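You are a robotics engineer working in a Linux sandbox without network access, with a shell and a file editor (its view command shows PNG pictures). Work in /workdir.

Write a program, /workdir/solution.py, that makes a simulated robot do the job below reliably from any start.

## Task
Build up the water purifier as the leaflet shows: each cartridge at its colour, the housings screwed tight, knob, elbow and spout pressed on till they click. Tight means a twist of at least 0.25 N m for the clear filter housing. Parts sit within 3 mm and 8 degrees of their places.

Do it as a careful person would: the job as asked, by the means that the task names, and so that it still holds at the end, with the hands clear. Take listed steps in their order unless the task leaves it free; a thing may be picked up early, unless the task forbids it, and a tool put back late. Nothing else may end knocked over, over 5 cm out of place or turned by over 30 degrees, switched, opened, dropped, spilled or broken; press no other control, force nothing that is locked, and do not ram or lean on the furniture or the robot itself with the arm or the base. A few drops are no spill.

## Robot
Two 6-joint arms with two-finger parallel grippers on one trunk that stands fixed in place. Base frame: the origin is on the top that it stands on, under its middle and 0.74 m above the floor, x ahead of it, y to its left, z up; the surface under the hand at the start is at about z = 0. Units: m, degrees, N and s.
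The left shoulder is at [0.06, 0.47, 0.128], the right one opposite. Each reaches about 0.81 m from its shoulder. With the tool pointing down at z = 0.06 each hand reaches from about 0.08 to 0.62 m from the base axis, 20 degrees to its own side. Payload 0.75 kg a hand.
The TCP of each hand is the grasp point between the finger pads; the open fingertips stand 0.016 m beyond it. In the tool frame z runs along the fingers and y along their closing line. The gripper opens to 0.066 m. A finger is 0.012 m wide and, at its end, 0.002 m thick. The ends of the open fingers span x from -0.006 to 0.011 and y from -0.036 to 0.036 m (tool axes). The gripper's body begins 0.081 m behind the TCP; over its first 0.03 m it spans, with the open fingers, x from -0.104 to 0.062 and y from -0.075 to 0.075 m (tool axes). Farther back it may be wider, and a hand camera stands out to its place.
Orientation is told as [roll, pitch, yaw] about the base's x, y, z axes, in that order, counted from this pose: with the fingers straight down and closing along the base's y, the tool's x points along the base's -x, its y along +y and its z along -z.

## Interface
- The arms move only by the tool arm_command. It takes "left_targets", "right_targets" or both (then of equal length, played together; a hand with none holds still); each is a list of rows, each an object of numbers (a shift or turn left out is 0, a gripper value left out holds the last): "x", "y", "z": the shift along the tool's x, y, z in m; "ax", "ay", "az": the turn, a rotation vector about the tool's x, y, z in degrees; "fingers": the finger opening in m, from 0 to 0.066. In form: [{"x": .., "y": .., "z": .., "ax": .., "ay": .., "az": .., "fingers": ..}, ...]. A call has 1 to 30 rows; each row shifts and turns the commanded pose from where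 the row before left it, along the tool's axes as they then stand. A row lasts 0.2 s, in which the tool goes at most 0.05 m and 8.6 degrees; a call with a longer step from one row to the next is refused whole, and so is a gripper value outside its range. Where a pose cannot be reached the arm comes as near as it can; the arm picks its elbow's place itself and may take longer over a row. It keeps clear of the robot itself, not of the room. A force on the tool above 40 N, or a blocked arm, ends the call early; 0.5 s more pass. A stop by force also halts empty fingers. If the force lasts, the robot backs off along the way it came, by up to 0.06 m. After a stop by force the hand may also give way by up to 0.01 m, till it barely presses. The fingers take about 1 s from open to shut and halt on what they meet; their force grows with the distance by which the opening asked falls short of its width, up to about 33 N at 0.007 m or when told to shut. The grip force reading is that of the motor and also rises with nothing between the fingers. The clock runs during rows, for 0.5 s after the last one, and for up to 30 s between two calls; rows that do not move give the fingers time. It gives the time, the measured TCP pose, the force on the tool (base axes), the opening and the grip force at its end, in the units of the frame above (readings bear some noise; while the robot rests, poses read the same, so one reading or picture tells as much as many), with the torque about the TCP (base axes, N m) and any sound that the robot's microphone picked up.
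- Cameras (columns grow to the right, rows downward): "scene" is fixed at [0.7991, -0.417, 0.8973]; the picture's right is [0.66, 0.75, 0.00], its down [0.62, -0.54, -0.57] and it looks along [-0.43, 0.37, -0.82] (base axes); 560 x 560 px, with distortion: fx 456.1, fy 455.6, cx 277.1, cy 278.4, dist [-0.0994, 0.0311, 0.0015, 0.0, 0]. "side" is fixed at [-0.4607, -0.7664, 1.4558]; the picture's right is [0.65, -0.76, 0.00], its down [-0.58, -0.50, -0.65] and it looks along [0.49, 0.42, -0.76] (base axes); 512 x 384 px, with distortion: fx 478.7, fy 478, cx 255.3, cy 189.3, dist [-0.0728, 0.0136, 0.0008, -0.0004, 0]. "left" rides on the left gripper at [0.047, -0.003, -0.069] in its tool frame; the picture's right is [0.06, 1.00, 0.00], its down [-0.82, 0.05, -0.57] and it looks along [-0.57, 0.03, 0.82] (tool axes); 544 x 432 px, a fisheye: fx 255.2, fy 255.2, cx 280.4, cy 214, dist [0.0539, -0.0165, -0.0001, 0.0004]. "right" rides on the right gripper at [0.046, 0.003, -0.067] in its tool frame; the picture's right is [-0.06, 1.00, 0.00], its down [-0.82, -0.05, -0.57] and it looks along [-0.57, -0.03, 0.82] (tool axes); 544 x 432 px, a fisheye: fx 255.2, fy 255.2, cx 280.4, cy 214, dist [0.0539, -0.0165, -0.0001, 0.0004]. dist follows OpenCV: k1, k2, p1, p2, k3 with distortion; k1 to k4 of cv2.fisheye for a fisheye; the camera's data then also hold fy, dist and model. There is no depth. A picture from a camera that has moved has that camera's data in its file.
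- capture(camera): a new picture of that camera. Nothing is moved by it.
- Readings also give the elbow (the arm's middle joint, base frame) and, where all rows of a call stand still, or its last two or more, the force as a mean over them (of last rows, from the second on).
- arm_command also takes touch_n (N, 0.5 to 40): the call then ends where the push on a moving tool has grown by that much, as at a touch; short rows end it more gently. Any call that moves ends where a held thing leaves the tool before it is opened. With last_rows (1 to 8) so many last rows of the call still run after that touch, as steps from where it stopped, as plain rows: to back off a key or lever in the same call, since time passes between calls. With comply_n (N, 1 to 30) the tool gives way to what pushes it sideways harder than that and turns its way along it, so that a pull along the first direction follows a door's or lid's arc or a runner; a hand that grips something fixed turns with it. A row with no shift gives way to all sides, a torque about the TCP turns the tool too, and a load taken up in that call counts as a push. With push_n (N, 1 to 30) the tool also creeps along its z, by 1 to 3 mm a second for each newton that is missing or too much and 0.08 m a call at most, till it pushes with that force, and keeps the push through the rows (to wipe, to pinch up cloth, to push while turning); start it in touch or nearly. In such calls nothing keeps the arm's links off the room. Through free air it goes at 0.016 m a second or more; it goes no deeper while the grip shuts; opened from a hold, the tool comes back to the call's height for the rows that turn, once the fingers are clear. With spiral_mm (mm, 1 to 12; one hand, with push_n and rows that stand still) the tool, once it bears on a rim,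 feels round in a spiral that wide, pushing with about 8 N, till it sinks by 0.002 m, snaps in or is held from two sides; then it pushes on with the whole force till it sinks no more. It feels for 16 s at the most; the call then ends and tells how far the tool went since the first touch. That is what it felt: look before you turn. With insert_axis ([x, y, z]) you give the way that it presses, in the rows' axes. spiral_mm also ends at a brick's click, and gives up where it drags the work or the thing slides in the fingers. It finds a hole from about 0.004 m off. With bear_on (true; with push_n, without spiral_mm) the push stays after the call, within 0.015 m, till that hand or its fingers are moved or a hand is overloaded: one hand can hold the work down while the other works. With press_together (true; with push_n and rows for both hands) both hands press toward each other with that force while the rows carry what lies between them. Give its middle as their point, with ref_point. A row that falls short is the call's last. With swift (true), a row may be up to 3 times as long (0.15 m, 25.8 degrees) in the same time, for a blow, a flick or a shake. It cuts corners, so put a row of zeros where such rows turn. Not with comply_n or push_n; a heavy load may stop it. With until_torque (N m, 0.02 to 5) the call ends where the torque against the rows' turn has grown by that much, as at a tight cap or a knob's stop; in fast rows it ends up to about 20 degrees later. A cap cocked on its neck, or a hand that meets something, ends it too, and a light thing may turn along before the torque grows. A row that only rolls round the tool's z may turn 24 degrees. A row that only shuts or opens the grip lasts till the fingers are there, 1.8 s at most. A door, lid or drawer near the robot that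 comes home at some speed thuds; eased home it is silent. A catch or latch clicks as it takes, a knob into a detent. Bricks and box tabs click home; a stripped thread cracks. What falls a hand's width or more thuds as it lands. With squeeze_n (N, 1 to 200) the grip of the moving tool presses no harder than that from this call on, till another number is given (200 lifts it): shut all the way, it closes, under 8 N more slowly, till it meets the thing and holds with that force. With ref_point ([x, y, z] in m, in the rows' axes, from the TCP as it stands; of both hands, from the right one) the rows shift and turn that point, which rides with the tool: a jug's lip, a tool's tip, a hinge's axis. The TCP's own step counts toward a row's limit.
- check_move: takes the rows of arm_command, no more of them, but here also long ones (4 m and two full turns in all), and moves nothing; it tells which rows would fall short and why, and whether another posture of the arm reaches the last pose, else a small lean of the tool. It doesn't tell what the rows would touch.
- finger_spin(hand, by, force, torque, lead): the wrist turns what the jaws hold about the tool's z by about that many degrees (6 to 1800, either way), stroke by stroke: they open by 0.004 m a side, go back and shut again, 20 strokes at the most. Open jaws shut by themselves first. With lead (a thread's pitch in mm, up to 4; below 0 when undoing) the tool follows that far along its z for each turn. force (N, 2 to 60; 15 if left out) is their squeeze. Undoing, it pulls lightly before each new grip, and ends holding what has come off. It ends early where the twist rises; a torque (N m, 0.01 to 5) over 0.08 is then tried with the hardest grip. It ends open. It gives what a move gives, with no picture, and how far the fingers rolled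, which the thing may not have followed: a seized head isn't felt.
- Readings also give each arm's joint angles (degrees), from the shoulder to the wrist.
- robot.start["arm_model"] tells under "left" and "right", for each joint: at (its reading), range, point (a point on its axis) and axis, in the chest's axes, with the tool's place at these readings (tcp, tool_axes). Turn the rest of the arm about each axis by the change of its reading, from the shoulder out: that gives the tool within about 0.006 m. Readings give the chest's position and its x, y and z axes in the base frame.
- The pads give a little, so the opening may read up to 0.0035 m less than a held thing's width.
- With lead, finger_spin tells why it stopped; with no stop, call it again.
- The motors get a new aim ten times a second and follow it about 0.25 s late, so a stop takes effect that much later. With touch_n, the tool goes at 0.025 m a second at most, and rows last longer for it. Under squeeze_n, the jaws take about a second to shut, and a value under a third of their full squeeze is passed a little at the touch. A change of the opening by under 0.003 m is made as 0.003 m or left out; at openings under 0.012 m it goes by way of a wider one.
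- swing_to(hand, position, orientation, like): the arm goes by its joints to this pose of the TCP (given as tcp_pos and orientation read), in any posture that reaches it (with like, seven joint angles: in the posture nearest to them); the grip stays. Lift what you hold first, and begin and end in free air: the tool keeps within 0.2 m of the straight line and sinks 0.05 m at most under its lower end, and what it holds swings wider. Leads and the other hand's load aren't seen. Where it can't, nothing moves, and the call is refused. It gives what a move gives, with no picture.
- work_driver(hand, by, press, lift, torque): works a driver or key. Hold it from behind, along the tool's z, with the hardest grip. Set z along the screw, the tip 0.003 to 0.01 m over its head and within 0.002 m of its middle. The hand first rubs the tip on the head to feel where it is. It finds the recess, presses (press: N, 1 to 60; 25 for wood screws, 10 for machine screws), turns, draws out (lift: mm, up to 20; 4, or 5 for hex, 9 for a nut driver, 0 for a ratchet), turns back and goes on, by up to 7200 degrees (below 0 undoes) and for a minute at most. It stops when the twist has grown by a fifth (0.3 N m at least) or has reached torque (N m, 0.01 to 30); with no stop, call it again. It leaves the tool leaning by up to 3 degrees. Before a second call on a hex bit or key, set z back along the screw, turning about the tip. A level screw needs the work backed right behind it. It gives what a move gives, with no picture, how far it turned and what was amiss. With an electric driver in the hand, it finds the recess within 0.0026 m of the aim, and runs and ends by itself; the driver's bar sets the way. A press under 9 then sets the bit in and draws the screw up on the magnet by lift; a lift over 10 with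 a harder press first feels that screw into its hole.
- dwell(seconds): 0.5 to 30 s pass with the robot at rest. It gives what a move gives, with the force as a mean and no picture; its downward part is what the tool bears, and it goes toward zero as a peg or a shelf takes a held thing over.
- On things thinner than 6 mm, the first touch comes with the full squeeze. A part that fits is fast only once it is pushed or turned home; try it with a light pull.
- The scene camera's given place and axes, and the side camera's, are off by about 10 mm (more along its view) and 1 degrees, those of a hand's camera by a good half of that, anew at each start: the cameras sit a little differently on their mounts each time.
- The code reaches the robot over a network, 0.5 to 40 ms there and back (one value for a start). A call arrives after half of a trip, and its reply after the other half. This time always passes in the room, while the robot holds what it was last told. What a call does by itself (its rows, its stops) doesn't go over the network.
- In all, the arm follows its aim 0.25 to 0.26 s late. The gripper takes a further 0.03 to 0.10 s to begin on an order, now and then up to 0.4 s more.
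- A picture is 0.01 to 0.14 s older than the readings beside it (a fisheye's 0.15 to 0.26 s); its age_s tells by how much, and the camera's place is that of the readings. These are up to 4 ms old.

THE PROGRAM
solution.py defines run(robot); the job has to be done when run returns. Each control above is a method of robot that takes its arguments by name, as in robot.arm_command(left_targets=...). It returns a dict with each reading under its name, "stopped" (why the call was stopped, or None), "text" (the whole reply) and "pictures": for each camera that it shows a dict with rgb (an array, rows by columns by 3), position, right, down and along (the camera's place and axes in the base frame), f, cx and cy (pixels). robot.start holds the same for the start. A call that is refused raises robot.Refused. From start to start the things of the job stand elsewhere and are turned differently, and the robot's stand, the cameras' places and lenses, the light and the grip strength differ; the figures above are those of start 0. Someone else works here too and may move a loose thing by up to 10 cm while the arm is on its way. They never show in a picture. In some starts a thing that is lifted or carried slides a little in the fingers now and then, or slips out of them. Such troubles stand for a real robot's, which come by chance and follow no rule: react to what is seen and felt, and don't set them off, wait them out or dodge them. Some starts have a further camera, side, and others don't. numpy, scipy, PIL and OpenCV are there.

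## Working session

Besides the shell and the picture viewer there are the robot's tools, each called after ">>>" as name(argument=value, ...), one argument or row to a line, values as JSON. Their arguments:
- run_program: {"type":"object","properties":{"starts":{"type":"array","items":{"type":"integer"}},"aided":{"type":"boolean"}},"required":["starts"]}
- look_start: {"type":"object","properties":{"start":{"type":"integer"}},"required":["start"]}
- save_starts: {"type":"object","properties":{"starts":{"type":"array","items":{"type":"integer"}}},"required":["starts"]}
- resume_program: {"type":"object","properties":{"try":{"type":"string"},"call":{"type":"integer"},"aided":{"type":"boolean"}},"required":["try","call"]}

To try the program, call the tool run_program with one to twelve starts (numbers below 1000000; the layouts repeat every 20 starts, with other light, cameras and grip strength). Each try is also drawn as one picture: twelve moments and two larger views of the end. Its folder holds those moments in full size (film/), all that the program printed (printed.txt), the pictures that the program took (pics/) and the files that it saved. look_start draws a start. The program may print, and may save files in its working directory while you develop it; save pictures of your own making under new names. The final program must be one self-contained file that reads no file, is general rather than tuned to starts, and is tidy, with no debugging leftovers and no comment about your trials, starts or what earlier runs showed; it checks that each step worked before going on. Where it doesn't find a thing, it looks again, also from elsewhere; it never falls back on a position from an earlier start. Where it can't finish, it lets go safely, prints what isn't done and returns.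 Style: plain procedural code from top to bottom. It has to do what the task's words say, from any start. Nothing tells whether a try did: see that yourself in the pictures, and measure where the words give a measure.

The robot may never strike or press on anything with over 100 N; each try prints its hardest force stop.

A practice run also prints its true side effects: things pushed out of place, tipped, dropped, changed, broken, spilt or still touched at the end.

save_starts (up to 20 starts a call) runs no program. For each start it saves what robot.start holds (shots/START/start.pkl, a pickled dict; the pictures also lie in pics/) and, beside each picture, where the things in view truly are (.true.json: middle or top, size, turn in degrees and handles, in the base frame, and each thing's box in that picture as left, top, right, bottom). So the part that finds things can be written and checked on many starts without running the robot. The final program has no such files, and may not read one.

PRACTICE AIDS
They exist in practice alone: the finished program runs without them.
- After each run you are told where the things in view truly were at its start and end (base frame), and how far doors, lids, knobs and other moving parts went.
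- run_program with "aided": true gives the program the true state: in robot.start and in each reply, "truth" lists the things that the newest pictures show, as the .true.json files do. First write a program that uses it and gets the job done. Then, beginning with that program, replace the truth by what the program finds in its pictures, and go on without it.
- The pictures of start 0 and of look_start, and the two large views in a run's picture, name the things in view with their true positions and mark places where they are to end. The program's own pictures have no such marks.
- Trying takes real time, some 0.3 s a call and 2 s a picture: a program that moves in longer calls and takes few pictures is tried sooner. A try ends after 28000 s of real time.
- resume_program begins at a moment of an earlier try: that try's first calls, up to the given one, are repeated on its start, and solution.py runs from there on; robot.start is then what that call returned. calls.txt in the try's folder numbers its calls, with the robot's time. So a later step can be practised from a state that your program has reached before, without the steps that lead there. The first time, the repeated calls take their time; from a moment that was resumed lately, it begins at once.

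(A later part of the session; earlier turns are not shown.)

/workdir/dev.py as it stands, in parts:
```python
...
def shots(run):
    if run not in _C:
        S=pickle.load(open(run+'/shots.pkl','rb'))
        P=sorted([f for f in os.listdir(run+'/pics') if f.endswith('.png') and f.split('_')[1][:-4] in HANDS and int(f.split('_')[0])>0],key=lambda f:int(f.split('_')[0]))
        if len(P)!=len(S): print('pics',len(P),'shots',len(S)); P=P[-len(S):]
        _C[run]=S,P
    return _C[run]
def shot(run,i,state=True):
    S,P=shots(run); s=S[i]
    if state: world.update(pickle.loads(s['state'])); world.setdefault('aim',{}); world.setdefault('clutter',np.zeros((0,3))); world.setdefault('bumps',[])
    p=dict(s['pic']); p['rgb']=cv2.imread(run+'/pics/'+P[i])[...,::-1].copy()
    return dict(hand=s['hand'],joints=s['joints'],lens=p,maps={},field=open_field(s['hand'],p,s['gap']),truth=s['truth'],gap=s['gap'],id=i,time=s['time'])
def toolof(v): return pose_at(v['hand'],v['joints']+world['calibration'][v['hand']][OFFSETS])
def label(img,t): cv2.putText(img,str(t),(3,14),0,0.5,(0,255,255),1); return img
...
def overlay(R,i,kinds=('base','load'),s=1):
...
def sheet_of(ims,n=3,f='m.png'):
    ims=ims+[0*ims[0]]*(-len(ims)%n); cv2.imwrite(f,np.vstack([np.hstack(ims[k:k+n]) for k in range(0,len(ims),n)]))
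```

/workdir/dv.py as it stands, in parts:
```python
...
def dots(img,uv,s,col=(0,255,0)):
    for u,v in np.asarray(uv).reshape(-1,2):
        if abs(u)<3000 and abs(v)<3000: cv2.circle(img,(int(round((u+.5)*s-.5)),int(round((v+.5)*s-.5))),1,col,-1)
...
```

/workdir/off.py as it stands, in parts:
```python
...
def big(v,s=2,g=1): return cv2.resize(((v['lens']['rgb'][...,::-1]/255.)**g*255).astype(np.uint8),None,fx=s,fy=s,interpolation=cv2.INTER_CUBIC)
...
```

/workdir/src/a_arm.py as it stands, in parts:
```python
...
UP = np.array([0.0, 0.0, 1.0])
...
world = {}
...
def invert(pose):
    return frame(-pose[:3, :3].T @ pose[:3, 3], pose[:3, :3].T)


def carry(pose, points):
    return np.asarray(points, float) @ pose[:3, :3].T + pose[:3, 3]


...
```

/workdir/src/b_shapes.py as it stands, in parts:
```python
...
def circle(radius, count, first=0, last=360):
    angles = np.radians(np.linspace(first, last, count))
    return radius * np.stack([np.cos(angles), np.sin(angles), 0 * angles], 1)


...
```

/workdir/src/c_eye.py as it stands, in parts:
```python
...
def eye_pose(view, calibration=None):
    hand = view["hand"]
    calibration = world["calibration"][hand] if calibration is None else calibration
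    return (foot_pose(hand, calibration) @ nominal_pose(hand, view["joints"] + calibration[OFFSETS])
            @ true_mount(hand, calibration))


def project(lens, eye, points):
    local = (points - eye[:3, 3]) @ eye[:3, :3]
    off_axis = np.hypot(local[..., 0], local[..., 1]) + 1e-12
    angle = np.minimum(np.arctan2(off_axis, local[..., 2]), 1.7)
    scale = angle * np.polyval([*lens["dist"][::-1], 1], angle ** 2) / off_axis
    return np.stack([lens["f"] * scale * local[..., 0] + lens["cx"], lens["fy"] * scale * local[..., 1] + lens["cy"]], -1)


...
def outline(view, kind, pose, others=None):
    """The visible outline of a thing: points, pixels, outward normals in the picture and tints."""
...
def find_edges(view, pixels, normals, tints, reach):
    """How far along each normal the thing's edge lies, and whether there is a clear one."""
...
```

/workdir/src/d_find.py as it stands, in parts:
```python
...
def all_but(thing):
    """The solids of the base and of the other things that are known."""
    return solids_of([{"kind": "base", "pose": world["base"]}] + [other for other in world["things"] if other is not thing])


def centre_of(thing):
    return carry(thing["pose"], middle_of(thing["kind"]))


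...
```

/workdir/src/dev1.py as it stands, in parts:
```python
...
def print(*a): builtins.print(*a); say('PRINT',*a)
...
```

```bash
cd /workdir && awk '/===== spout/,0' runs/050_start104/out.txt | cut -c1-230 | head -80
```

```text
1314.5 ===== spout cpu 84 calls 955 pics 169
1321.5   holders [[377.0, -351.0, 11.0], [443.0, -455.0, 11.0], [489.0, -461.0, 11.0], [468.0, -469.0, 11.0]]
1321.5  examine #169 True spout [ 350.5 -257.2   71.9] y-90 t4 | err [-1.2 -0.8 -4.1] y-90.0 t3 share 0.80  
1321.5  plan right cost 1.0 final True tilts 4 0 point [ 0.  0. 60.]
1332.6  picked #171 ('spout', 0.93, 115) spout [ 349.8 -257.8  104.5] y-91 t3 | err [-0.9 -0.4 -5.5] y-91.0 t3 g 0.0078
1340.6   load #172 [(0.0, 0), (0.44, 11), (0.39, 11)] d [0. 0. 0.] [0. 0. 0.]
1340.6   base #172 (0.83, 50) 60 d [ 0.7 -0.9 -0.3] 0.2
1344.1   load #173 [(0.0, 0), (0.28, 7), (0.41, 12)] d [4.  0.3 5.1] [-0.5 -0.1  0.6]
1344.1   base #173 (0.68, 34) 50 d [ 1.1 -0.5 -0.1] -0.0
1346.8   load #174 [(0.29, 2), (0.38, 13), (0.35, 12)] d [0. 0. 0.] [0. 0. 0.]
1346.8   base #174 (0.74, 46) 62 d [ 1.2 -0.7 -0.2] 0.1
1346.8  lined up onbase [112.7 -68.5 112.2] t0.1 | true [109.9 -71.3 122. ] y-1 t1 z[0.056, 0.187]
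1354.6   load #175 [(0.46, 6), (0.34, 10), (0.53, 17), (0.6, 3), (0.71, 5), (0.35, 12), (0.29, 10)] d [0. 0. 0.] [0. 0. 0.]
1354.6   base #175 (0.84, 57) 68 d [ 1.  -0.7 -0.3] 0.2
1356.8   load #176 [(0.71, 5), (0.39, 13), (0.62, 21)] d [0. 0. 0.] [0. 0. 0.]
1356.8   base #176 (0.79, 50) 63 d [ 0.6 -0.6  0.1] 0.4
1356.8  lined up onbase [113.4 -68.5 111.5] t0.1 | true [109.9 -71.3 123. ] y-1 t4 z[0.055, 0.19]
1363.1   load #177 [(0.15, 2), (0.31, 9), (0.47, 15), (0.8, 4), (0.67, 4), (0.21, 7), (0.21, 7)] d [0. 0. 0.] [0. 0. 0.]
1363.1   base #177 (0.78, 53) 68 d [ 1.  -1.1 -0.4] 0.2
1366.0   load #178 [(0.57, 4), (0.24, 8), (0.44, 15)] d [4.  0.2 5.1] [-0.5 -0.1  0.3]
1366.0   base #178 (0.75, 42) 56 d [ 1.  -0.6 -0.1] 0.1
1370.7   load #179 [(0.24, 4), (0.31, 12), (0.25, 10)] d [0. 0. 0.] [0. 0. 0.]
1370.7   base #179 (0.8, 56) 70 d [ 0.6 -0.5 -0.1] 0.2
1373.8  lined up onbase [112.5 -68.4 109.1] t0.1 | true [109.  -74.4 127. ] y-2 t6 z[0.058, 0.195]
1378.2  lowered onbase [113.  -68.4  93.8] t0.1 | true [110.  -74.3 111. ] y-2 t6 z[0.043, 0.18] F[3.9, 3.6, 7.4] T[-0.27, 0.2, 0.0] g0.0078
1379.4   bear 7 [-1.7 -5.1 -8.9] F[-2.4, -3.9, 0.7] T[0.18, -0.13, 0.01] g0.0078 [0.034, 0.172]
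1380.9   bear 13 [ -3.5  -7.1 -14.4] F[-3.0, -4.1, 13.0] T[-0.11, 0.19, 0.01] g0.0078 [0.029, 0.169]
1384.7  released onbase [111.  -70.8  79.7] t1.5 | true [ 138.5 -138.9   12. ] y-87 t88 z[-0.001, 0.024]
1385.7   turn 0.2 onbase [111.  -70.8  79.7] t1.5 | true [ 138.5 -138.9   12. ] y-87 t88 z[-0.001, 0.024]
1385.7   base #180 (0.95, 105) 111 d [ 1.5 -0.6 -1. ] -0.0
1398.7   holders [[377.0, -351.0, 11.0], [443.0, -455.0, 11.0], [489.0, -461.0, 11.0], [468.0, -469.0, 11.0]]
1398.7  examine #183 True spout [ 377.8 -142.8    8.8] y1 t82 | err [-3.3  2.3 -3.2] y-90.0 t88 share 0.63  
1398.7  placed False ('holder', 0.5, 19) onbase [ 137.  -134.9    8.8] t82.5 | true [ 138.5 -138.9   12. ] y-87 t88 z[-0.001, 0.024]
1398.7 PRINT spout: it does not stand in its place
1408.8   base #185 (0.86, 119) 138 d [-0.7  0.8 -0.9] 0.3
1408.8 seek base [249.4   1.7] -3.6 | true [250.   6.] -3
1417.5   holders [[377.0, -351.0, 11.0], [443.0, -455.0, 11.0], [489.0, -461.0, 11.0], [468.0, -469.0, 11.0]]
1417.5  examine #186 True spout [ 377.3 -143.2   11.4] y-39 t87 | err [-3.1  1.1 -0.6] y-90.0 t88 share 0.60  
1417.5  plan right cost 1.0 final False tilts 0 point [  0.4 -10.6  67.9]
1430.4  picked #188 ('spout', 0.65, 72) spout [ 377.7 -143.1   41.9] y-51 t87 | err [ 8.3 -0.8 -1.1] y-124.0 t87 g 0.0078
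1439.0  released onbase [  57.8 -279.3   17.2] t86.5 | true [  53.3 -272.6   13. ] y-177 t90 z[0.004, 0.023]
1444.8   holders [[377.0, -351.0, 11.0], [443.0, -455.0, 11.0], [489.0, -461.0, 11.0], [468.0, -469.0, 11.0]]
1444.8  examine #189 True spout [ 289.6 -269.1   11.3] y-76 t88 | err [ 1.2  4.2 -1.7] y180.0 t90 share 0.67  
1444.8  plan right cost 1.2 final False tilts 0 point [  0.1 -24.1  65.1]
1457.0 PRINT spout: it is not between the fingers as it should be
1459.7  released onbase [  55.2 -267.5    9. ] t87.8 | true [  53.3 -272.6   13. ] y-177 t90 z[0.004, 0.023]
1465.6   base #192 (0.9, 122) 136 d [ 0.5 -0.9 -0.5] -0.1
1465.6 seek base [250.    0.8] -3.7 | true [250.   6.] -3
1474.2   holders [[377.0, -351.0, 11.0], [443.0, -455.0, 11.0], [489.0, -461.0, 11.0], [468.0, -469.0, 11.0]]
1474.2  examine #193 True spout [ 289.4 -270.    12.5] y-91 t87 | err [ 0.4  4.2 -0.5] y180.0 t90 share 0.69  
1474.2  plan right cost 1.0 final False tilts 0 point [  1.  -14.   65.6]
1487.4  picked #195 ('spout', 0.69, 72) spout [ 289.1 -271.1   45. ] y-91 t87 | err [  0.1 -10.9  -3. ] y-116.0 t90 g 0.0078
1493.1  released onbase [  57.1 -278.5   15. ] t86.9 | true [  48.3 -272.8   16. ] y126 t92 z[-0.002, 0.033]
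1498.0  examine #196 False spout [ 289.2 -280.8   15. ] y-61 t87 | err [ 5.2 -6.6 -1. ] y123.0 t92 share 0.00  [('spout', 0.25, 53), ('spout', 0.34, 73), ('spout', 0.35, 78), ('spout', 0.44, 100), ('spout', 0.28, 60)]
1550.8 search #198 spou0.5:0.11@[534.  82.]
1569.0  examine #216 False spout [534.7  82.   11.9] y-147 t90 | err [250.7 356.2  -4.1] y123.0 t92 share 0.57  [('spout', 0.36, 97), ('spout', 0.27, 76), ('spout', 0.24, 67), ('spout', 0.21, 58), ('spout', 0.3, 85)]
1616.7 search #218 spou1:0.11@[558. -93.]
1634.8  examine #236 False spout [558.6 -92.5  74. ] y-59 t4 | err [274.6 181.7  58. ] y123.0 t92 share 0.44  [('spout', 0.37, 86), ('spout', 0.34, 90), ('spout', 0.36, 95), ('spout', 0.36, 92), ('spout', 0.34, 90)]
1685.6 search #238 spou1:0.10@[539.  44.]
1703.3  examine #256 False spout [539.4  44.7  74. ] y-76 t5 | err [255.5 318.9  58. ] y123.0 t92 share 0.48  [('spout', 0.38, 93), ('spout', 0.36, 86), ('spout', 0.32, 79), ('spout', 0.34, 83), ('spout', 0.36, 85)]
1703.3 PRINT spout: it is not to be found
1709.4   base #258 (0.93, 128) 138 d [-0.3  1.2 -0.3] -0.1
1709.4 seek base [249.7   2. ] -3.7 | true [250.   6.] -3
1709.4 PRINT spout: it is not to be found
1713.6   base #259 (0.91, 114) 125 d [-0.1 -0.3 -0.3] 0.1
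1713.6 seek base [249.6   1.7] -3.6 | true [250.   6.] -3
1713.6 PRINT spout: it is not to be found
1717.8   base #260 (0.87, 121) 139 d [-0.2  0.2 -0.1] 0.0
1717.8 seek base [249.5   1.9] -3.6 | true [250.   6.] -3
1717.8 PRINT Stopped: it could not be fitted
1719.6 PRINT Not done: spout
1719.6 END cpu 138 calls 1248 pics 261
```

```bash
cd /workdir && ls runs/050_start111 runs/050_start111/film && awk '$0 ~ /8[56][0-9]\.[0-9]/' runs/050_start111/calls.txt | cut -c1-260 | head -40
```

```text
runs/050_start111:
calls.txt
film
film.png
out.txt
pics
printed.txt
shots.pkl
solution.py
w_1098.8.pkz
w_274.8.pkz
w_313.5.pkz
w_349.3.pkz
w_383.7.pkz
w_420.1.pkz
w_468.5.pkz
w_509.2.pkz
w_555.5.pkz
w_599.9.pkz
w_647.2.pkz
w_836.7.pkz

runs/050_start111/film:
00_0s.png
01_33s.png
02_87s.png
03_142s.png
04_199s.png
05_324s.png
06_444s.png
07_674s.png
08_796s.png
09_942s.png
10_1165s.png
11_1300s.png
751 850.0 s arm_command
752 851.0 s swing_to
753 852.0 s dwell
754 852.1 s capture
755 852.8 s arm_command
756 854.5 s arm_command
757 856.0 s arm_command
758 857.1 s arm_command
759 858.3 s swing_to
760 860.4 s swing_to
761 861.7 s swing_to
762 862.7 s dwell
763 862.8 s capture
764 863.5 s arm_command
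765 864.4 s arm_command
766 865.9 s arm_command
767 866.9 s swing_to
768 868.3 s swing_to
```

```bash
cd /workdir && cat > t84.py <<'E'
exec(open('dev.py').read())
R='runs/050_start111'
for i in (135,137,138,139,140,141):
    v=shot(R,i); print(i,v['time'],v['gap'],toolof(v)[:3,3],[(np.round(t['centre'],3).tolist(),t['tilt']) for t in v['truth'] if 'housing' in t['name']])
sheet_of([label(big(shot(R,i),1),i) for i in (135,136,137,138,139,140)],3)
E
python3 t84.py
```

```text
135 843.2 0.0634 [ 0.395 -0.197  0.13 ] [([0.38, -0.197, 0.032], 89), ([0.166, 0.033, 0.091], 0), ([0.326, -0.467, 0.028], 90)]
137 852.0 0.0659 [ 0.374 -0.192  0.088] [([0.38, -0.197, 0.032], 89), ([0.166, 0.033, 0.091], 0), ([0.326, -0.467, 0.028], 90)]
138 862.7 0.0511 [ 0.334 -0.473  0.08 ] [([0.335, -0.474, 0.082], 89), ([0.166, 0.033, 0.091], 0), ([0.326, -0.466, 0.028], 90)]
139 871.1 0.0659 [0.213 0.051 0.253] [([0.678, -1.274, -0.712], 90), ([0.166, 0.033, 0.091], 0), ([0.326, -0.485, 0.028], 90)]
140 876.1 0.0634 [ 0.36  -0.46   0.131] [([0.678, -1.274, -0.712], 90), ([0.166, 0.033, 0.091], 0), ([0.326, -0.485, 0.028], 90)]
141 879.0 0.0634 [ 0.369 -0.482  0.14 ] [([0.678, -1.274, -0.712], 90), ([0.166, 0.033, 0.091], 0), ([0.326, -0.485, 0.028], 90)]
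```

View /workdir/m.png

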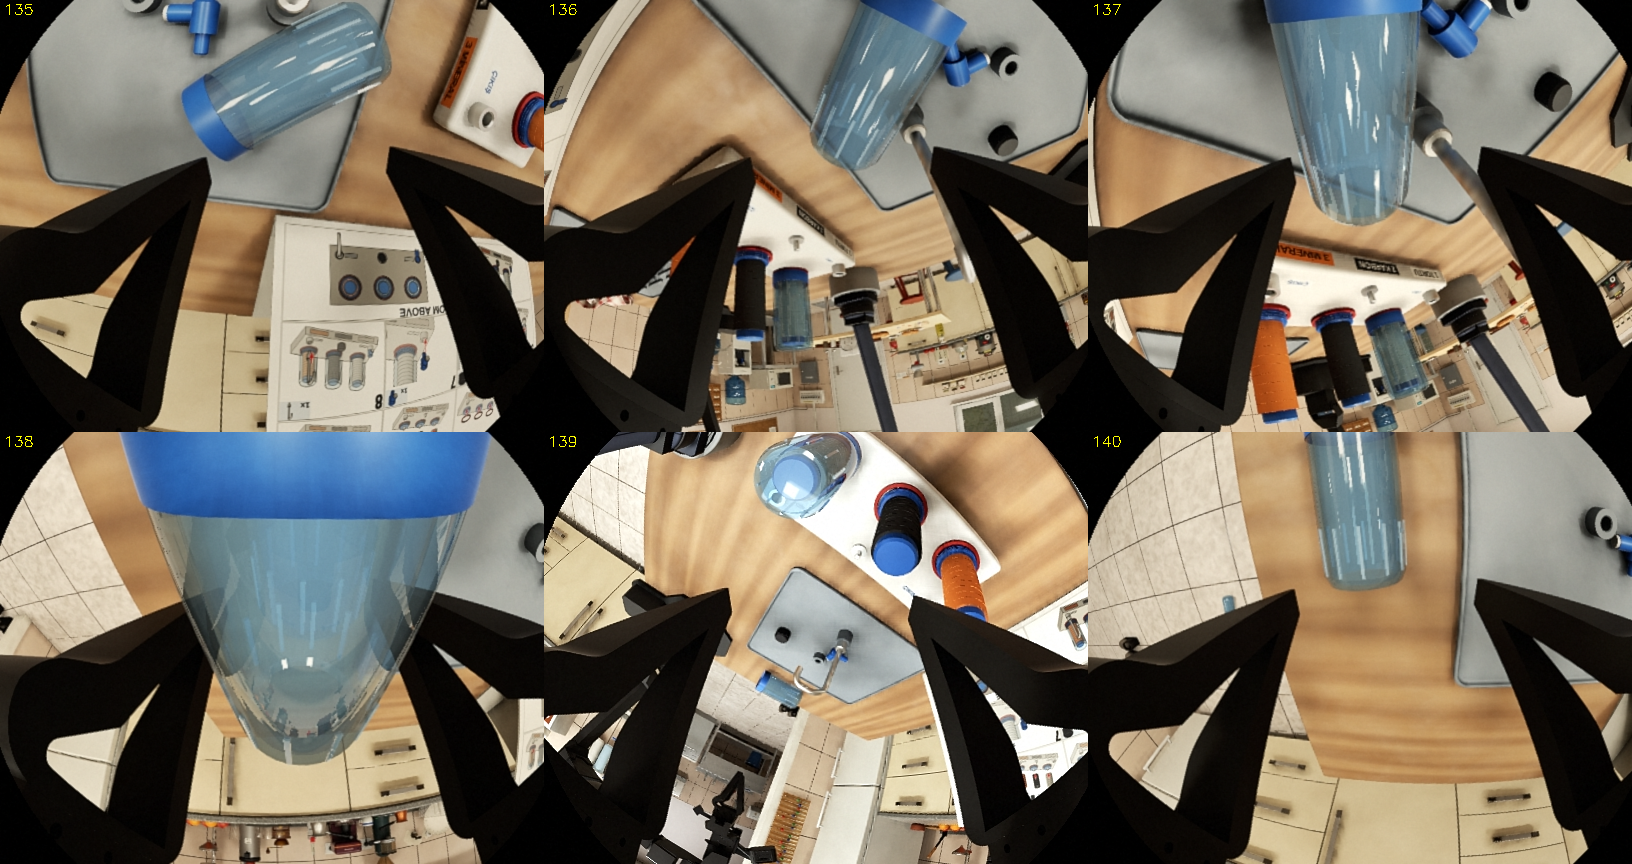

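```bash
cd /workdir && cat > t84.py <<'E'
exec(open('dev.py').read())
R='runs/050_start111'
S,P=shots(R); last=None
for i,s in enumerate(S[:137]):
    h=[np.round(t['centre'],3).tolist() for t in s['truth'] if 'housing' in t['name']]
    if i>115 or (len(h)==3 and h!=last): print(i,s['time'],s['hand'],h)
    if len(h)==3: last=h
R='runs/050_start104'
sheet_of([overlay(R,i,('load','base') if i!=171 else ('spout',)) for i in (171,172,173,174,175,178)],3)
E
python3 t84.py; awk '/===== housing 1/,/===== housing 2/' runs/050_start111/out.txt | cut -c1-200 | head -12
```

```text
0 7.4 left [[0.38, -0.197, 0.032], [0.43, -0.275, 0.061], [0.378, -0.348, 0.032]]
116 607.0 left [[0.38, -0.197, 0.032], [0.43, -0.275, 0.061], [0.378, -0.348, 0.032]]
117 612.1 left [[0.38, -0.197, 0.032], [0.43, -0.275, 0.061], [0.378, -0.348, 0.032]]
118 620.8 left [[0.38, -0.197, 0.032], [0.43, -0.275, 0.061], [0.378, -0.348, 0.032]]
119 626.2 left [[0.38, -0.197, 0.032], [0.43, -0.275, 0.061], [0.378, -0.348, 0.032]]
120 647.2 left [[0.38, -0.197, 0.032], [0.43, -0.275, 0.061], [0.378, -0.348, 0.032]]
121 653.2 right [[0.38, -0.197, 0.032], [0.43, -0.275, 0.061], [0.378, -0.348, 0.032]]
122 655.6 right [[0.38, -0.197, 0.032], [0.43, -0.275, 0.061], [0.378, -0.348, 0.032]]
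123 661.6 right [[0.38, -0.197, 0.032], [0.43, -0.275, 0.061], [0.378, -0.348, 0.032]]
124 670.2 right [[0.38, -0.197, 0.032], [0.43, -0.275, 0.061], [0.326, -0.469, 0.057]]
125 680.9 right [[0.38, -0.197, 0.032], [0.43, -0.275, 0.061], [0.326, -0.467, 0.028]]
126 684.4 right [[0.38, -0.197, 0.032], [0.43, -0.275, 0.061], [0.326, -0.467, 0.028]]
127 689.4 right [[0.38, -0.197, 0.032], [0.43, -0.275, 0.061], [0.326, -0.467, 0.028]]
128 693.0 right [[0.38, -0.197, 0.032], [0.43, -0.275, 0.061], [0.326, -0.467, 0.028]]
129 697.1 right [[0.38, -0.197, 0.032], [0.43, -0.275, 0.061], [0.326, -0.467, 0.028]]
130 707.0 right [[0.38, -0.197, 0.032], [0.165, 0.035, 0.217], [0.326, -0.467, 0.028]]
131 709.8 right [[0.38, -0.197, 0.032], [0.166, 0.034, 0.199], [0.326, -0.467, 0.028]]
132 711.9 right [[0.38, -0.197, 0.032], [0.167, 0.033, 0.203], [0.326, -0.467, 0.028]]
133 736.9 left [[0.38, -0.197, 0.032], [0.166, 0.034, 0.101], [0.326, -0.467, 0.028]]
134 836.7 left [[0.38, -0.197, 0.032], [0.166, 0.033, 0.091], [0.326, -0.467, 0.028]]
135 843.2 right [[0.38, -0.197, 0.032], [0.166, 0.033, 0.091], [0.326, -0.467, 0.028]]
136 846.8 right [[0.38, -0.197, 0.032], [0.166, 0.033, 0.091], [0.326, -0.467, 0.028]]
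 647.2 ===== housing 1 cpu 66 calls 490 pics 121
 655.6  examine #121 True housing [ 373.5 -346.6   33.4] y73 t89 | err [ 0.8 -0.7  1.4] y161.0 t90 share 0.70  
 655.6  plan right cost 5.6 final False tilts 16 15 point [ 0.  0. 60.]
 667.7  picked #123 ('housing', 0.72, 44) housing [ 373.9 -346.3   68.1] y-144 t90 | err [ 0.1 -0.4  2.1] y161.0 t89 g 0.0533
 670.2   load #124 [(0.75, 38), (0.66, 35), (0.42, 24)] d [0.7 0.3 0.6] [ 0.  -0.4  0. ]
 673.7  lined up onbase [  94.5 -470.7   43. ] t89.7 | true [  96.7 -468.6   42. ] y94 t90 z[0.002, 0.081]
 675.3  lowered onbase [  95.1 -470.9   29. ] t89.8 | true [  97.7 -468.5   28. ] y94 t90 z[-0.012, 0.067] F[-4.4, 0.0, 16.0] T[0.01, 0.35, -0.08] g0.0533
 678.5  released onbase [  95.1 -470.9   29. ] t89.8 | true [  97.4 -464.5   28. ] y94 t90 z[-0.012, 0.068]
 684.4  examine #125 False housing [ 320.4 -470.8   29. ] y-53 t90 | err [-0.3 -5.8  1. ] y91.0 t90 share 0.00  [('housing', 0.44, 84), ('housing', 0.25, 47), ('housing', 0.09, 11), ('housing', 0.08, 
 693.0  examine #127 True housing [ 424.6 -274.3   61.8] y0 t0 | err [-0.1 -1.3  0.8] y-90.0 t0 share 0.65  
 693.0  plan right cost 0.7 final True tilts 15 15 point [ 0.  0. 82.]
 702.1  picked #129 ('housing', 0.61, 62) housing [ 424.2 -274.    89. ] y60 t0 | err [ 0.5 -2.1  1. ] y-90.0 t0 g 0.0554
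```

View /workdir/m.png

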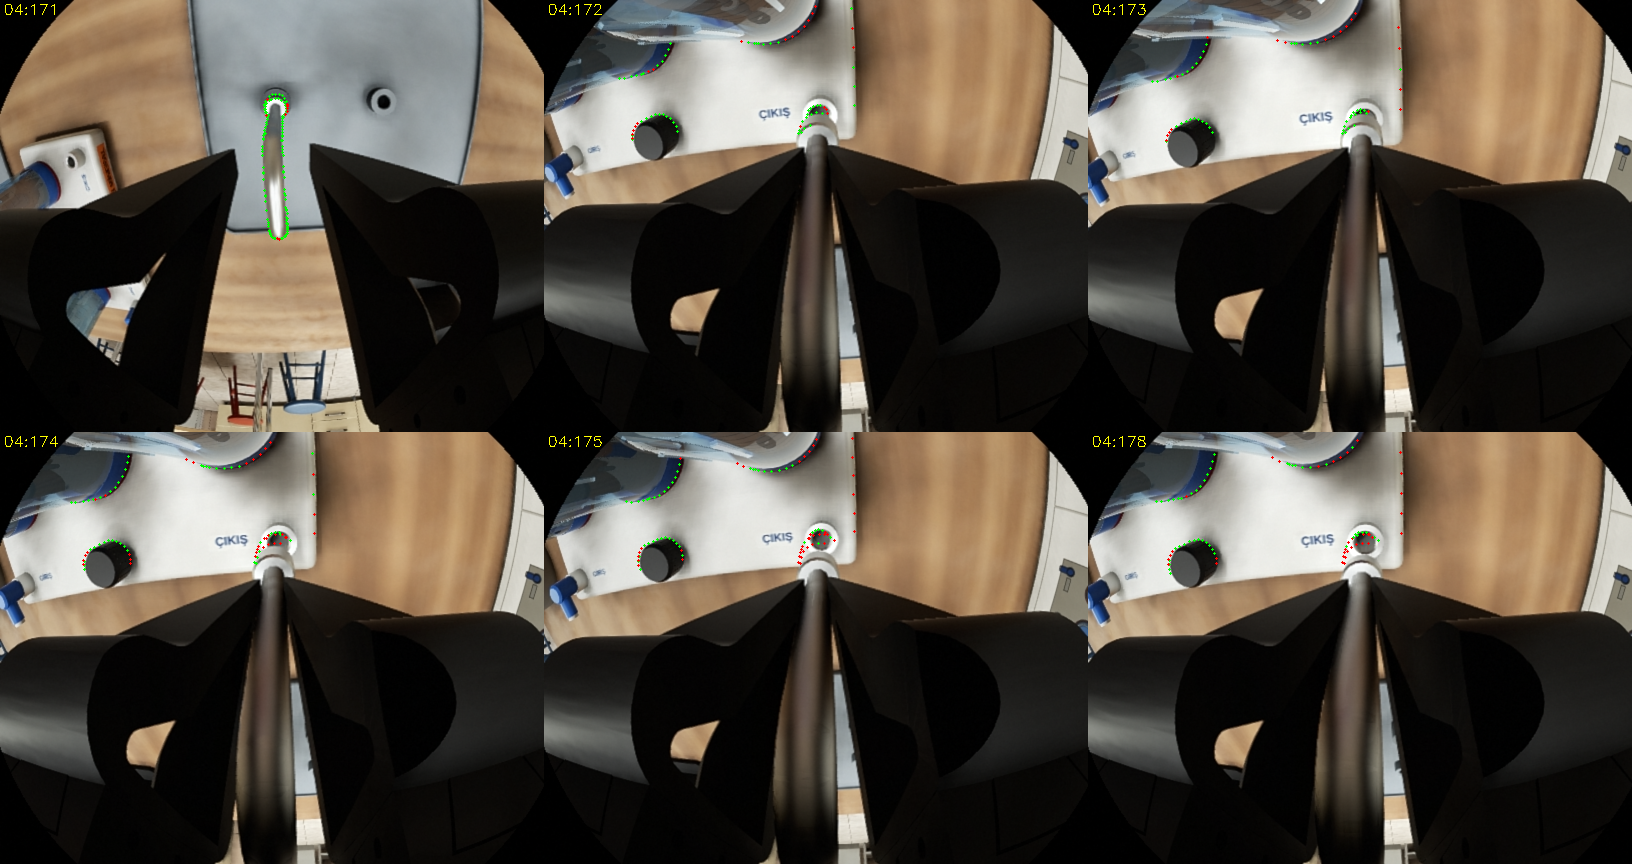

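```bash
cd /workdir && grep -h -A14 "===== spout" runs/050_start10[139]/out.txt runs/048_start9[47]/out.txt | grep -v holders | cut -c1-170; cat > t85.py <<'E'
exec(open('dev.py').read())
import re
ims=[]
for R in ('runs/050_start104','runs/050_start101','runs/050_start103','runs/050_start109'):
    L=open(R+'/out.txt').read().split('===== spout')[1]
    for i in [int(x) for x in re.findall(r'load #(\d+)',L)][:2]:
        v=shot(R,i); P=toolof(v)@world['held'][v['hand']]['in_hand']
        pts,px,nr,ti=outline(v,'spout',P,all_but(None))
        img=big(v,6,0.7); m=cv2.resize(v['field'],None,fx=6,fy=6,interpolation=cv2.INTER_NEAREST); img[m<0.5,2]=np.maximum(img[m<0.5,2],90)
        dots(img,px,6,(0,255,0),2)
        for z in (0,0.0143,0.0305): dots(img,project(v['lens'],eye_pose(v),carry(P,circle(0.005 if z==0 else 0.0089,30)+z*UP)),6,(0,255,255),1)
        u,w=project(v['lens'],eye_pose(v),P[:3,3])*6
        ims.append(label(cv2.getRectSubPix(img,(420,420),(float(int(u)),float(int(w))+60)),R[-3:]+f':{i}'))
sheet_of(ims,4)
E
python3 t85.py
```

```text
1276.4 ===== spout cpu 85 calls 913 pics 166
1283.3  examine #166 True spout [ 302.2 -304.2   73.7] y-89 t3 | err [-4.  -1.5 -2.3] y-89.0 t3 share 0.78  
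1283.3  plan right cost 1.0 final True tilts 3 0 point [ 0.  0. 60.]
1295.6  picked #168 ('spout', 0.91, 111) spout [ 302.8 -304.9  107. ] y-90 t3 | err [-3.4 -1.2 -4. ] y-90.0 t3 g 0.0077
1303.8   load #169 [(0.84, 26), (0.77, 23), (0.51, 20)] d [-0.1 -0.  -0.3] [ 0.1 -0.3 -0. ]
1303.8   base #169 (0.77, 82) 106 d [-0.4 -0.1  0. ] -0.4
1307.3   load #170 [(0.9, 28), (0.83, 24), (0.44, 14)] d [-0.1 -0.  -0.3] [-0.  -0.  -0.1]
1307.3   base #170 (0.71, 75) 106 d [ 0.1  0.  -0.3] 0.1
1310.4  lined up onbase [112.2 -68.9 109.3] t0.3 | true [111.3 -67.6 112. ] y-1 t0 z[0.047, 0.178]
1317.3  lowered onbase [112.5 -67.8  94.3] t0.4 | true [112.2 -66.5  97. ] y-1 t1 z[0.032, 0.163] F[1.7, 2.3, 3.4] T[-0.21, 0.27, 0.02] g0.0077
1318.4   bear 7 [-0.4 -1.5 -0.5] F[-3.9, -7.6, 5.7] T[0.46, -0.2, 0.02] g0.0077 [0.029, 0.162]
1319.6   bear 13 [-1.1 -2.4 -1.1] F[0.6, -0.2, 16.4] T[-0.04, 0.06, -0.01] g0.0077 [0.029, 0.162]
1323.8  released onbase [111.5 -69.2  92.5] t0.3 | true [111.7 -71.5  95. ] y-2 t6 z[0.026, 0.163]
1324.8   turn 0.2 onbase [111.5 -69.2  92.5] t0.3 | true [111.7 -71.5  95. ] y-2 t6 z[0.026, 0.163]
--
1258.6 ===== spout cpu 77 calls 915 pics 160
1265.4  examine #160 True spout [ 364.1 -253.4   73.7] y-90 t3 | err [ 0.8  0.4 -2.3] y-90.0 t3 share 0.82  
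1265.4  plan right cost 1.0 final True tilts 3 0 point [ 0.  0. 60.]
1278.2  picked #162 ('spout', 0.92, 114) spout [ 365.  -253.4  102. ] y-90 t3 | err [ 0.8  0.4 -3. ] y-91.0 t3 g 0.0078
1286.2   load #163 [(0.86, 24), (0.75, 21), (0.36, 12)] d [-0.1 -0.  -0.3] [ 0.1 -0.1 -0. ]
1286.2   base #163 (0.86, 95) 110 d [-0.2 -0.1  0.4] 0.5
1288.8   load #164 [(0.86, 24), (0.66, 19), (0.57, 16)] d [-0.  -0.  -0.1] [-0.1  0.3 -0.1]
1288.8   base #164 (0.7, 69) 99 d [-0.2 -0.3 -0. ] 0.1
1288.8  lined up onbase [111.2 -68.5 111.7] t0.6 | true [110.  -67.5 114. ] y-1 t0 z[0.049, 0.18]
1292.7  lowered onbase [112.1 -68.4  94.1] t0.6 | true [111.  -67.4  97. ] y-1 t0 z[0.031, 0.162] F[-0.4, -1.9, 2.3] T[0.0, -0.01, -0.01] g0.0078
1293.8   bear 7 [-0.2 -0.8  0.3] F[-5.2, -7.2, 6.8] T[0.37, -0.37, 0.03] g0.0078 [0.031, 0.162]
1295.2   ! arm_command  snap
1295.2   bear 13 [ 0.2 -0.9 -0.7] F[1.0, 1.9, 15.3] T[0.04, -0.23, -0.05] g0.0078 [0.03, 0.161]
1299.5  released onbase [111.8 -68.9  93.1] t0.3 | true [111.  -67.4  95. ] y-1 t0 z[0.03, 0.161]
--
1340.3 ===== spout cpu 87 calls 959 pics 166
1347.4  examine #166 True spout [ 362.4 -252.4   73.8] y-90 t3 | err [-0.7 -0.4 -2.2] y-90.0 t3 share 0.85  
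1347.4  plan right cost 1.0 final True tilts 3 0 point [ 0.  0. 60.]
1358.8  picked #168 ('spout', 0.94, 119) spout [ 362.  -251.7  101.2] y-90 t3 | err [-1.1  0.3 -3.8] y-89.0 t3 g 0.0078
1366.9   load #169 [(0.9, 28), (0.94, 30), (0.67, 26)] d [-0.1 -0.  -0.3] [ 0.  -0.2 -0. ]
1366.9   base #169 (0.82, 84) 102 d [ 0.   0.2 -0.3] -0.1
1370.4   load #170 [(0.93, 28), (0.81, 25), (0.38, 12)] d [-0.  -0.  -0.1] [ 0.  -0.1 -0.1]
1370.4   base #170 (0.76, 77) 101 d [-0.6  0.2 -0.2] 0.0
1372.0  lined up onbase [111.4 -68.7 112. ] t0.2 | true [112.3 -66.  115. ] y0 t0 z[0.049, 0.18]
1377.0   felt 10.6 wanted 6.5 [0.7 0.3] F[2.1, 2.6, 2.6] T[-0.09, 0.19, -0.02] g0.0078
1385.2  lowered onbase [111.9 -70.   93.5] t0.6 | true [112.6 -68.   96. ] y0 t2 z[0.03, 0.162] F[5.2, 5.8, 7.8] T[-0.16, 0.07, -0.01] g0.0078
1386.3   bear 7 [ 0.2 -0.   0.4] F[-2.9, -3.3, 6.9] T[0.5, -0.09, -0.03] g0.0078 [0.029, 0.162]
1387.5   bear 13 [ 0.4 -1.9 -0.5] F[1.0, 0.5, 15.7] T[0.42, 0.04, -0.01] g0.0078 [0.027, 0.162]
1391.2  released onbase [111.9 -71.9  93. ] t0.2 | true [112.1 -72.1  95. ] y-1 t6 z[0.026, 0.163]
--
1268.2 ===== spout cpu 71 calls 918 pics 163
1275.8  examine #163 True spout [ 359.  -156.8   74.3] y-91 t3 | err [-2.9 -1.2 -1.7] y-90.0 t3 share 0.79  
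1275.8  plan right cost 1.0 final True tilts 3 0 point [ 0.  0. 60.]
1291.3  picked #165 ('spout', 0.89, 110) spout [ 358.9 -156.8  100.7] y-91 t3 | err [-2.  -1.1 -2.3] y-90.0 t3 g 0.0077
1296.6   load #166 [(0.32, 6), (0.24, 10), (0.23, 10)] d [-3.8 -0.   5.5] [-0.1  0.8 -0. ]
1296.6   base #166 (0.79, 93) 118 d [-0.4 -0.5 -0.4] -0.0
1301.8   load #167 [(0.93, 25), (0.52, 16), (0.5, 15)] d [ 0.1 -0.1  0.2] [-0.2  0.1 -0.1]
1301.8   base #167 (0.79, 76) 96 d [-0.  -0.2  0. ] 0.0
1304.8  lined up onbase [111.3 -68.4 110.4] t0.3 | true [110.8 -65.4 118. ] y0 t0 z[0.053, 0.184]
1309.3  lowered onbase [111.9 -69.7  93.6] t0.1 | true [111.9 -66.4 101. ] y0 t1 z[0.036, 0.167] F[2.4, 3.0, 3.8] T[-0.4, 0.16, -0.01] g0.0077
1310.4   bear 7 [-0.6 -2.5 -4.7] F[3.7, 4.5, 8.2] T[-0.09, 0.15, -0.05] g0.0077 [0.031, 0.162]
1311.8   bear 13 [-0.1 -2.9 -5.2] F[-1.7, -0.9, 17.5] T[0.03, 0.09, 0.03] g0.0077 [0.031, 0.162]
1315.8  released onbase [112.3 -70.   88.5] t0.2 | true [112.4 -73.3  95. ] y0 t6 z[0.027, 0.163]
1316.8   turn -0.2 onbase [112.3 -70.   88.5] t0.2 | true [112.4 -73.3  95. ] y0 t6 z[0.027, 0.163]
--
1239.2 ===== spout cpu 70 calls 872 pics 160
1247.5  examine #160 True spout [ 315.1 -202.2   74.3] y-90 t3 | err [-0.1  0.4 -1.7] y-90.0 t3 share 0.78  
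1247.5  plan right cost 1.0 final True tilts 3 0 point [ 0.  0. 60.]
1261.4  picked #162 ('spout', 0.95, 120) spout [ 315.  -202.4  101.9] y-90 t3 | err [ 0.8  0.2 -3.1] y-90.0 t3 g 0.0078
1269.3   load #163 [(0.81, 26), (0.51, 19), (0.37, 16)] d [-0.2  0.  -0.5] [ 0.  -0.8  0.1]
1269.3   base #163 (0.73, 74) 101 d [0.5 0.9 0.2] -0.1
1273.5   load #164 [(0.88, 28), (0.58, 21), (0.39, 14)] d [-0.1  0.  -0.1] [0.  0.2 0.1]
1273.5   base #164 (0.74, 70) 95 d [0.1 0.7 0.6] 0.1
1273.5  lined up onbase [112.  -67.5 113.2] t0.2 | true [111.  -67.4 115. ] y-1 t1 z[0.049, 0.181]
1277.5  lowered onbase [112.3 -67.7  95.5] t0.4 | true [111.  -67.4  98. ] y-1 t1 z[0.032, 0.163] F[1.0, 1.8, 3.9] T[-0.2, 0.2, -0.03] g0.0078
1278.6   bear 7 [-0.5 -1.   0.1] F[3.3, 4.4, 10.6] T[-0.09, 0.09, 0.0] g0.0078 [0.031, 0.162]
1280.0   bear 13 [-1.1 -4.  -2.5] F[-2.5, -4.5, 14.1] T[0.17, -0.05, 0.0] g0.0078 [0.028, 0.162]
1283.8  released onbase [111.7 -70.1  92. ] t0.6 | true [109.4 -73.5  95. ] y-4 t6 z[0.027, 0.163]
1284.8   turn 0.0 onbase [111.7 -70.1  92. ] t0.6 | true [109.4 -73.5  95. ] y-4 t6 z[0.027, 0.163]
```

View /workdir/m.png

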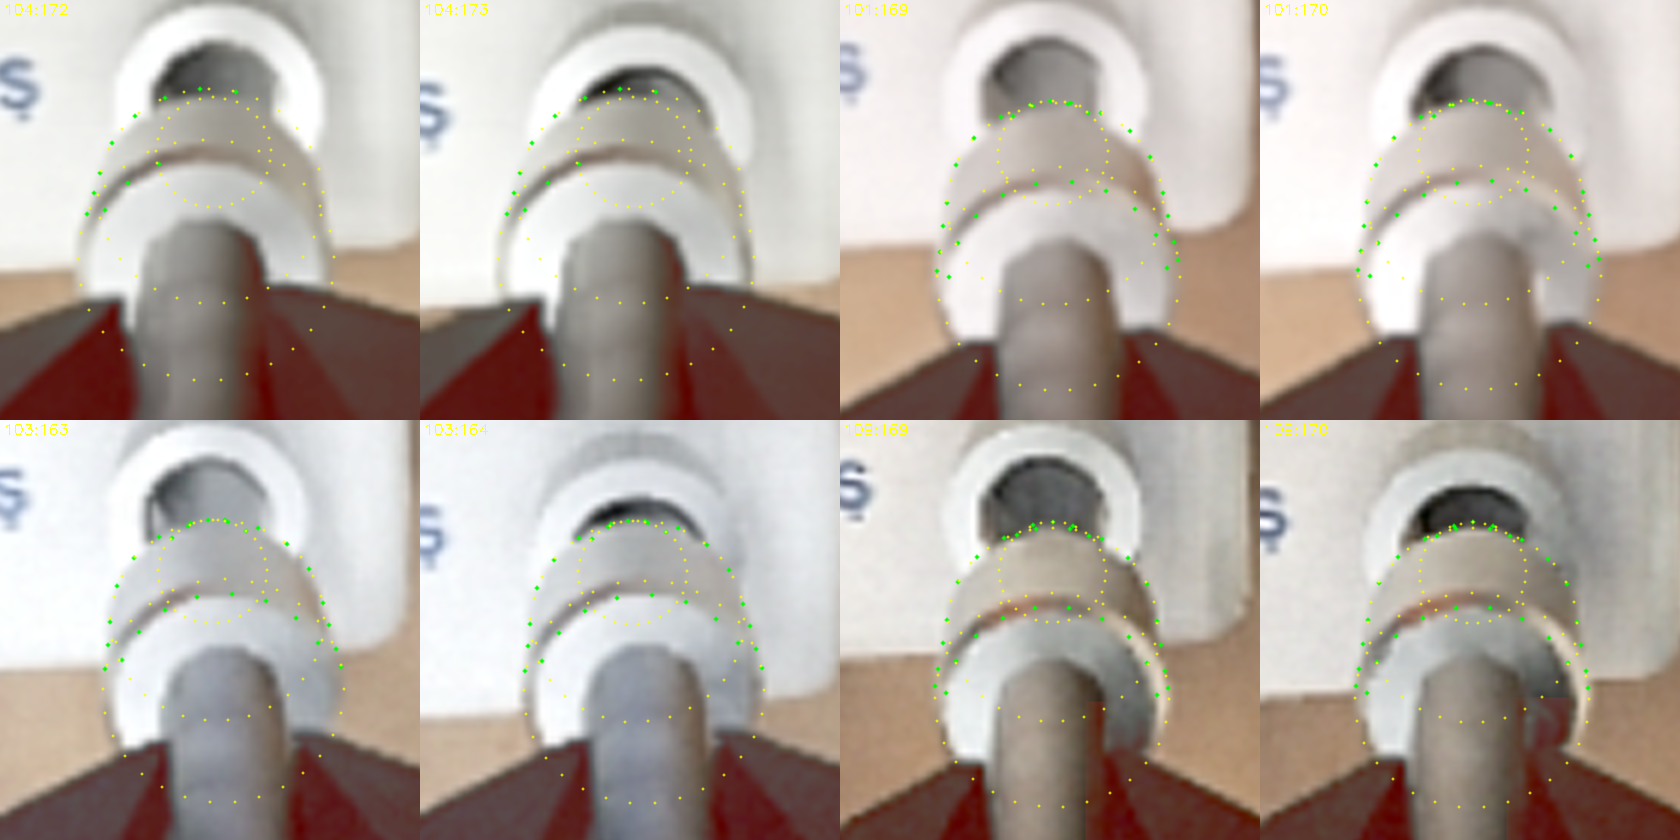

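```bash
cd /workdir && cat > t86.py <<'E'
exec(open('dev.py').read())
for R,i in (('runs/050_start104',172),('runs/048_start94',166),('runs/050_start101',169)):
    v=shot(R,i); P=toolof(v)@world['held'][v['hand']]['in_hand']
    print(R,'with others',len(outline(v,'spout',P,all_but(None))[0]),'alone',len(outline(v,'spout',P,None)[0]),[(t['kind'],centre_of(t).round(3)) for t in world['things']])
    print(' eye in base',carry(invert(world['base']),eye_pose(v)[:3,3]),' eye in spout',carry(invert(P),eye_pose(v)[:3,3]))
    pts,px,nr,ti=outline(v,'spout',P,None); off,cl=find_edges(v,px,nr,ti,4)
    print(np.column_stack([carry(invert(P),pts)*1e3,off,cl]).round(1))
E
python3 t86.py
```

```text
runs/050_start104 with others 11 alone 11 [('holder', array([ 0.377, -0.351,  0.011])), ('holder', array([ 0.443, -0.455,  0.011])), ('holder', array([ 0.489, -0.461,  0.011])), ('holder', array([ 0.468, -0.469,  0.011]))]
 eye in base [ 0.119 -0.008  0.192]  eye in spout [0.005 0.035 0.133]
[[-8.2  3.4 17.  -2.6  1. ]
 [-8.2  3.4 22.4 -0.7  1. ]
 [-8.2  3.4 27.8 -0.3  1. ]
 [ 2.6  8.5 14.3 -1.3  1. ]
 [-0.2  8.9 14.3 -1.4  1. ]
 [-2.9  8.4 14.3  3.2  1. ]
 [-5.4  7.1 14.3 -0.9  1. ]
 [-7.3  5.1 14.3 -0.5  1. ]
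 [-2.6  7.6 31.  -1.3  1. ]
 [-4.8  6.4 31.  -0.7  1. ]
 [-6.6  4.6 31.  -0.5  1. ]]
runs/048_start94 with others 30 alone 30 [('holder', array([ 0.385, -0.252,  0.011])), ('holder', array([ 0.395, -0.211,  0.011])), ('holder', array([ 0.373, -0.199,  0.011]))]
 eye in base [0.113 0.001 0.208]  eye in spout [0.    0.046 0.138]
[[ 3.4  3.7  0.  -1.1  1. ]
 [ 1.8  4.7  0.  -0.2  0. ]
 [ 0.   5.   0.   1.8  1. ]
 [-1.8  4.7  0.   2.9  1. ]
 [-3.3  3.7  0.   0.9  1. ]
 [ 8.7  1.7 17.  -0.5  1. ]
 [ 8.7  1.7 22.4 -0.4  1. ]
 [ 8.7  1.7 27.8  0.   1. ]
 [-8.7  1.8 17.  -0.6  1. ]
 [-8.7  1.8 22.4 -0.2  1. ]
 [-8.7  1.8 27.8  0.2  1. ]
 [ 8.   4.  14.3 -1.1  1. ]
 [ 6.3  6.3 14.3 -1.7  1. ]
 [ 4.1  7.9 14.3 -2.   1. ]
 [ 1.4  8.8 14.3 -0.4  1. ]
 [-1.3  8.8 14.3  2.9  1. ]
 [-4.   8.  14.3  1.5  1. ]
 [-6.3  6.3 14.3 -2.2  1. ]
 [-7.9  4.1 14.3 -1.5  1. ]
 [ 8.8  1.3 30.5  0.1  1. ]
 [-8.8  1.4 30.5  0.1  1. ]
 [ 7.2  3.6 31.   2.8  1. ]
 [ 5.7  5.6 31.   1.3  1. ]
 [ 3.7  7.1 31.   1.2  1. ]
 [ 1.3  7.9 31.   0.6  1. ]
 [-1.2  7.9 31.   0.8  1. ]
 [-3.6  7.2 31.   0.9  1. ]
 [-5.6  5.7 31.  -1.6  1. ]
 [-7.1  3.7 31.   2.4  1. ]
 [ 7.9  1.2 31.5  2.   1. ]]
runs/050_start101 with others 31 alone 31 [('holder', array([0.454, 0.086, 0.011])), ('holder', array([ 0.494, -0.392,  0.011])), ('holder', array([ 0.331, -0.399,  0.012]))]
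 eye in base [0.114 0.001 0.193]  eye in spout [0.    0.044 0.135]
[[ 3.4  3.7  0.   2.4  1. ]
 [ 1.8  4.7  0.  -0.3  1. ]
 [ 0.   5.   0.  -1.8  1. ]
 [-1.8  4.7  0.  -0.9  1. ]
 [-3.4  3.7  0.   0.1  1. ]
 [ 8.7  1.8 17.  -0.6  1. ]
 [ 8.7  1.8 22.4 -0.3  1. ]
 [ 8.7  1.8 27.8 -1.2  1. ]
 [-8.7  1.8 17.   0.4  1. ]
 [-8.7  1.8 22.4 -1.   1. ]
 [-8.7  1.8 27.8 -2.6  1. ]
 [ 7.9  4.  14.3 -0.7  1. ]
 [ 6.3  6.3 14.3 -1.5  1. ]
 [ 4.1  7.9 14.3 -0.8  1. ]
 [ 1.4  8.8 14.3 -0.3  1. ]
 [-1.4  8.8 14.3 -0.9  1. ]
 [-4.   7.9 14.3 -0.7  1. ]
 [-6.3  6.3 14.3 -1.   1. ]
 [-7.9  4.1 14.3 -0.1  1. ]
 [ 8.8  1.4 30.5 -2.   1. ]
 [-8.8  1.4 30.5  0.1  1. ]
 [ 7.1  3.6 31.   3.1  1. ]
 [ 5.7  5.6 31.   1.3  1. ]
 [ 3.7  7.1 31.   1.3  1. ]
 [ 1.3  7.9 31.  -1.6  1. ]
 [-1.2  7.9 31.  -1.5  1. ]
 [-3.6  7.1 31.  -1.1  1. ]
 [-5.6  5.7 31.  -0.7  1. ]
 [-7.1  3.7 31.  -0.3  1. ]
 [ 7.9  1.2 31.5 -0.2  1. ]
 [-7.9  1.3 31.5  1.9  1. ]]
```

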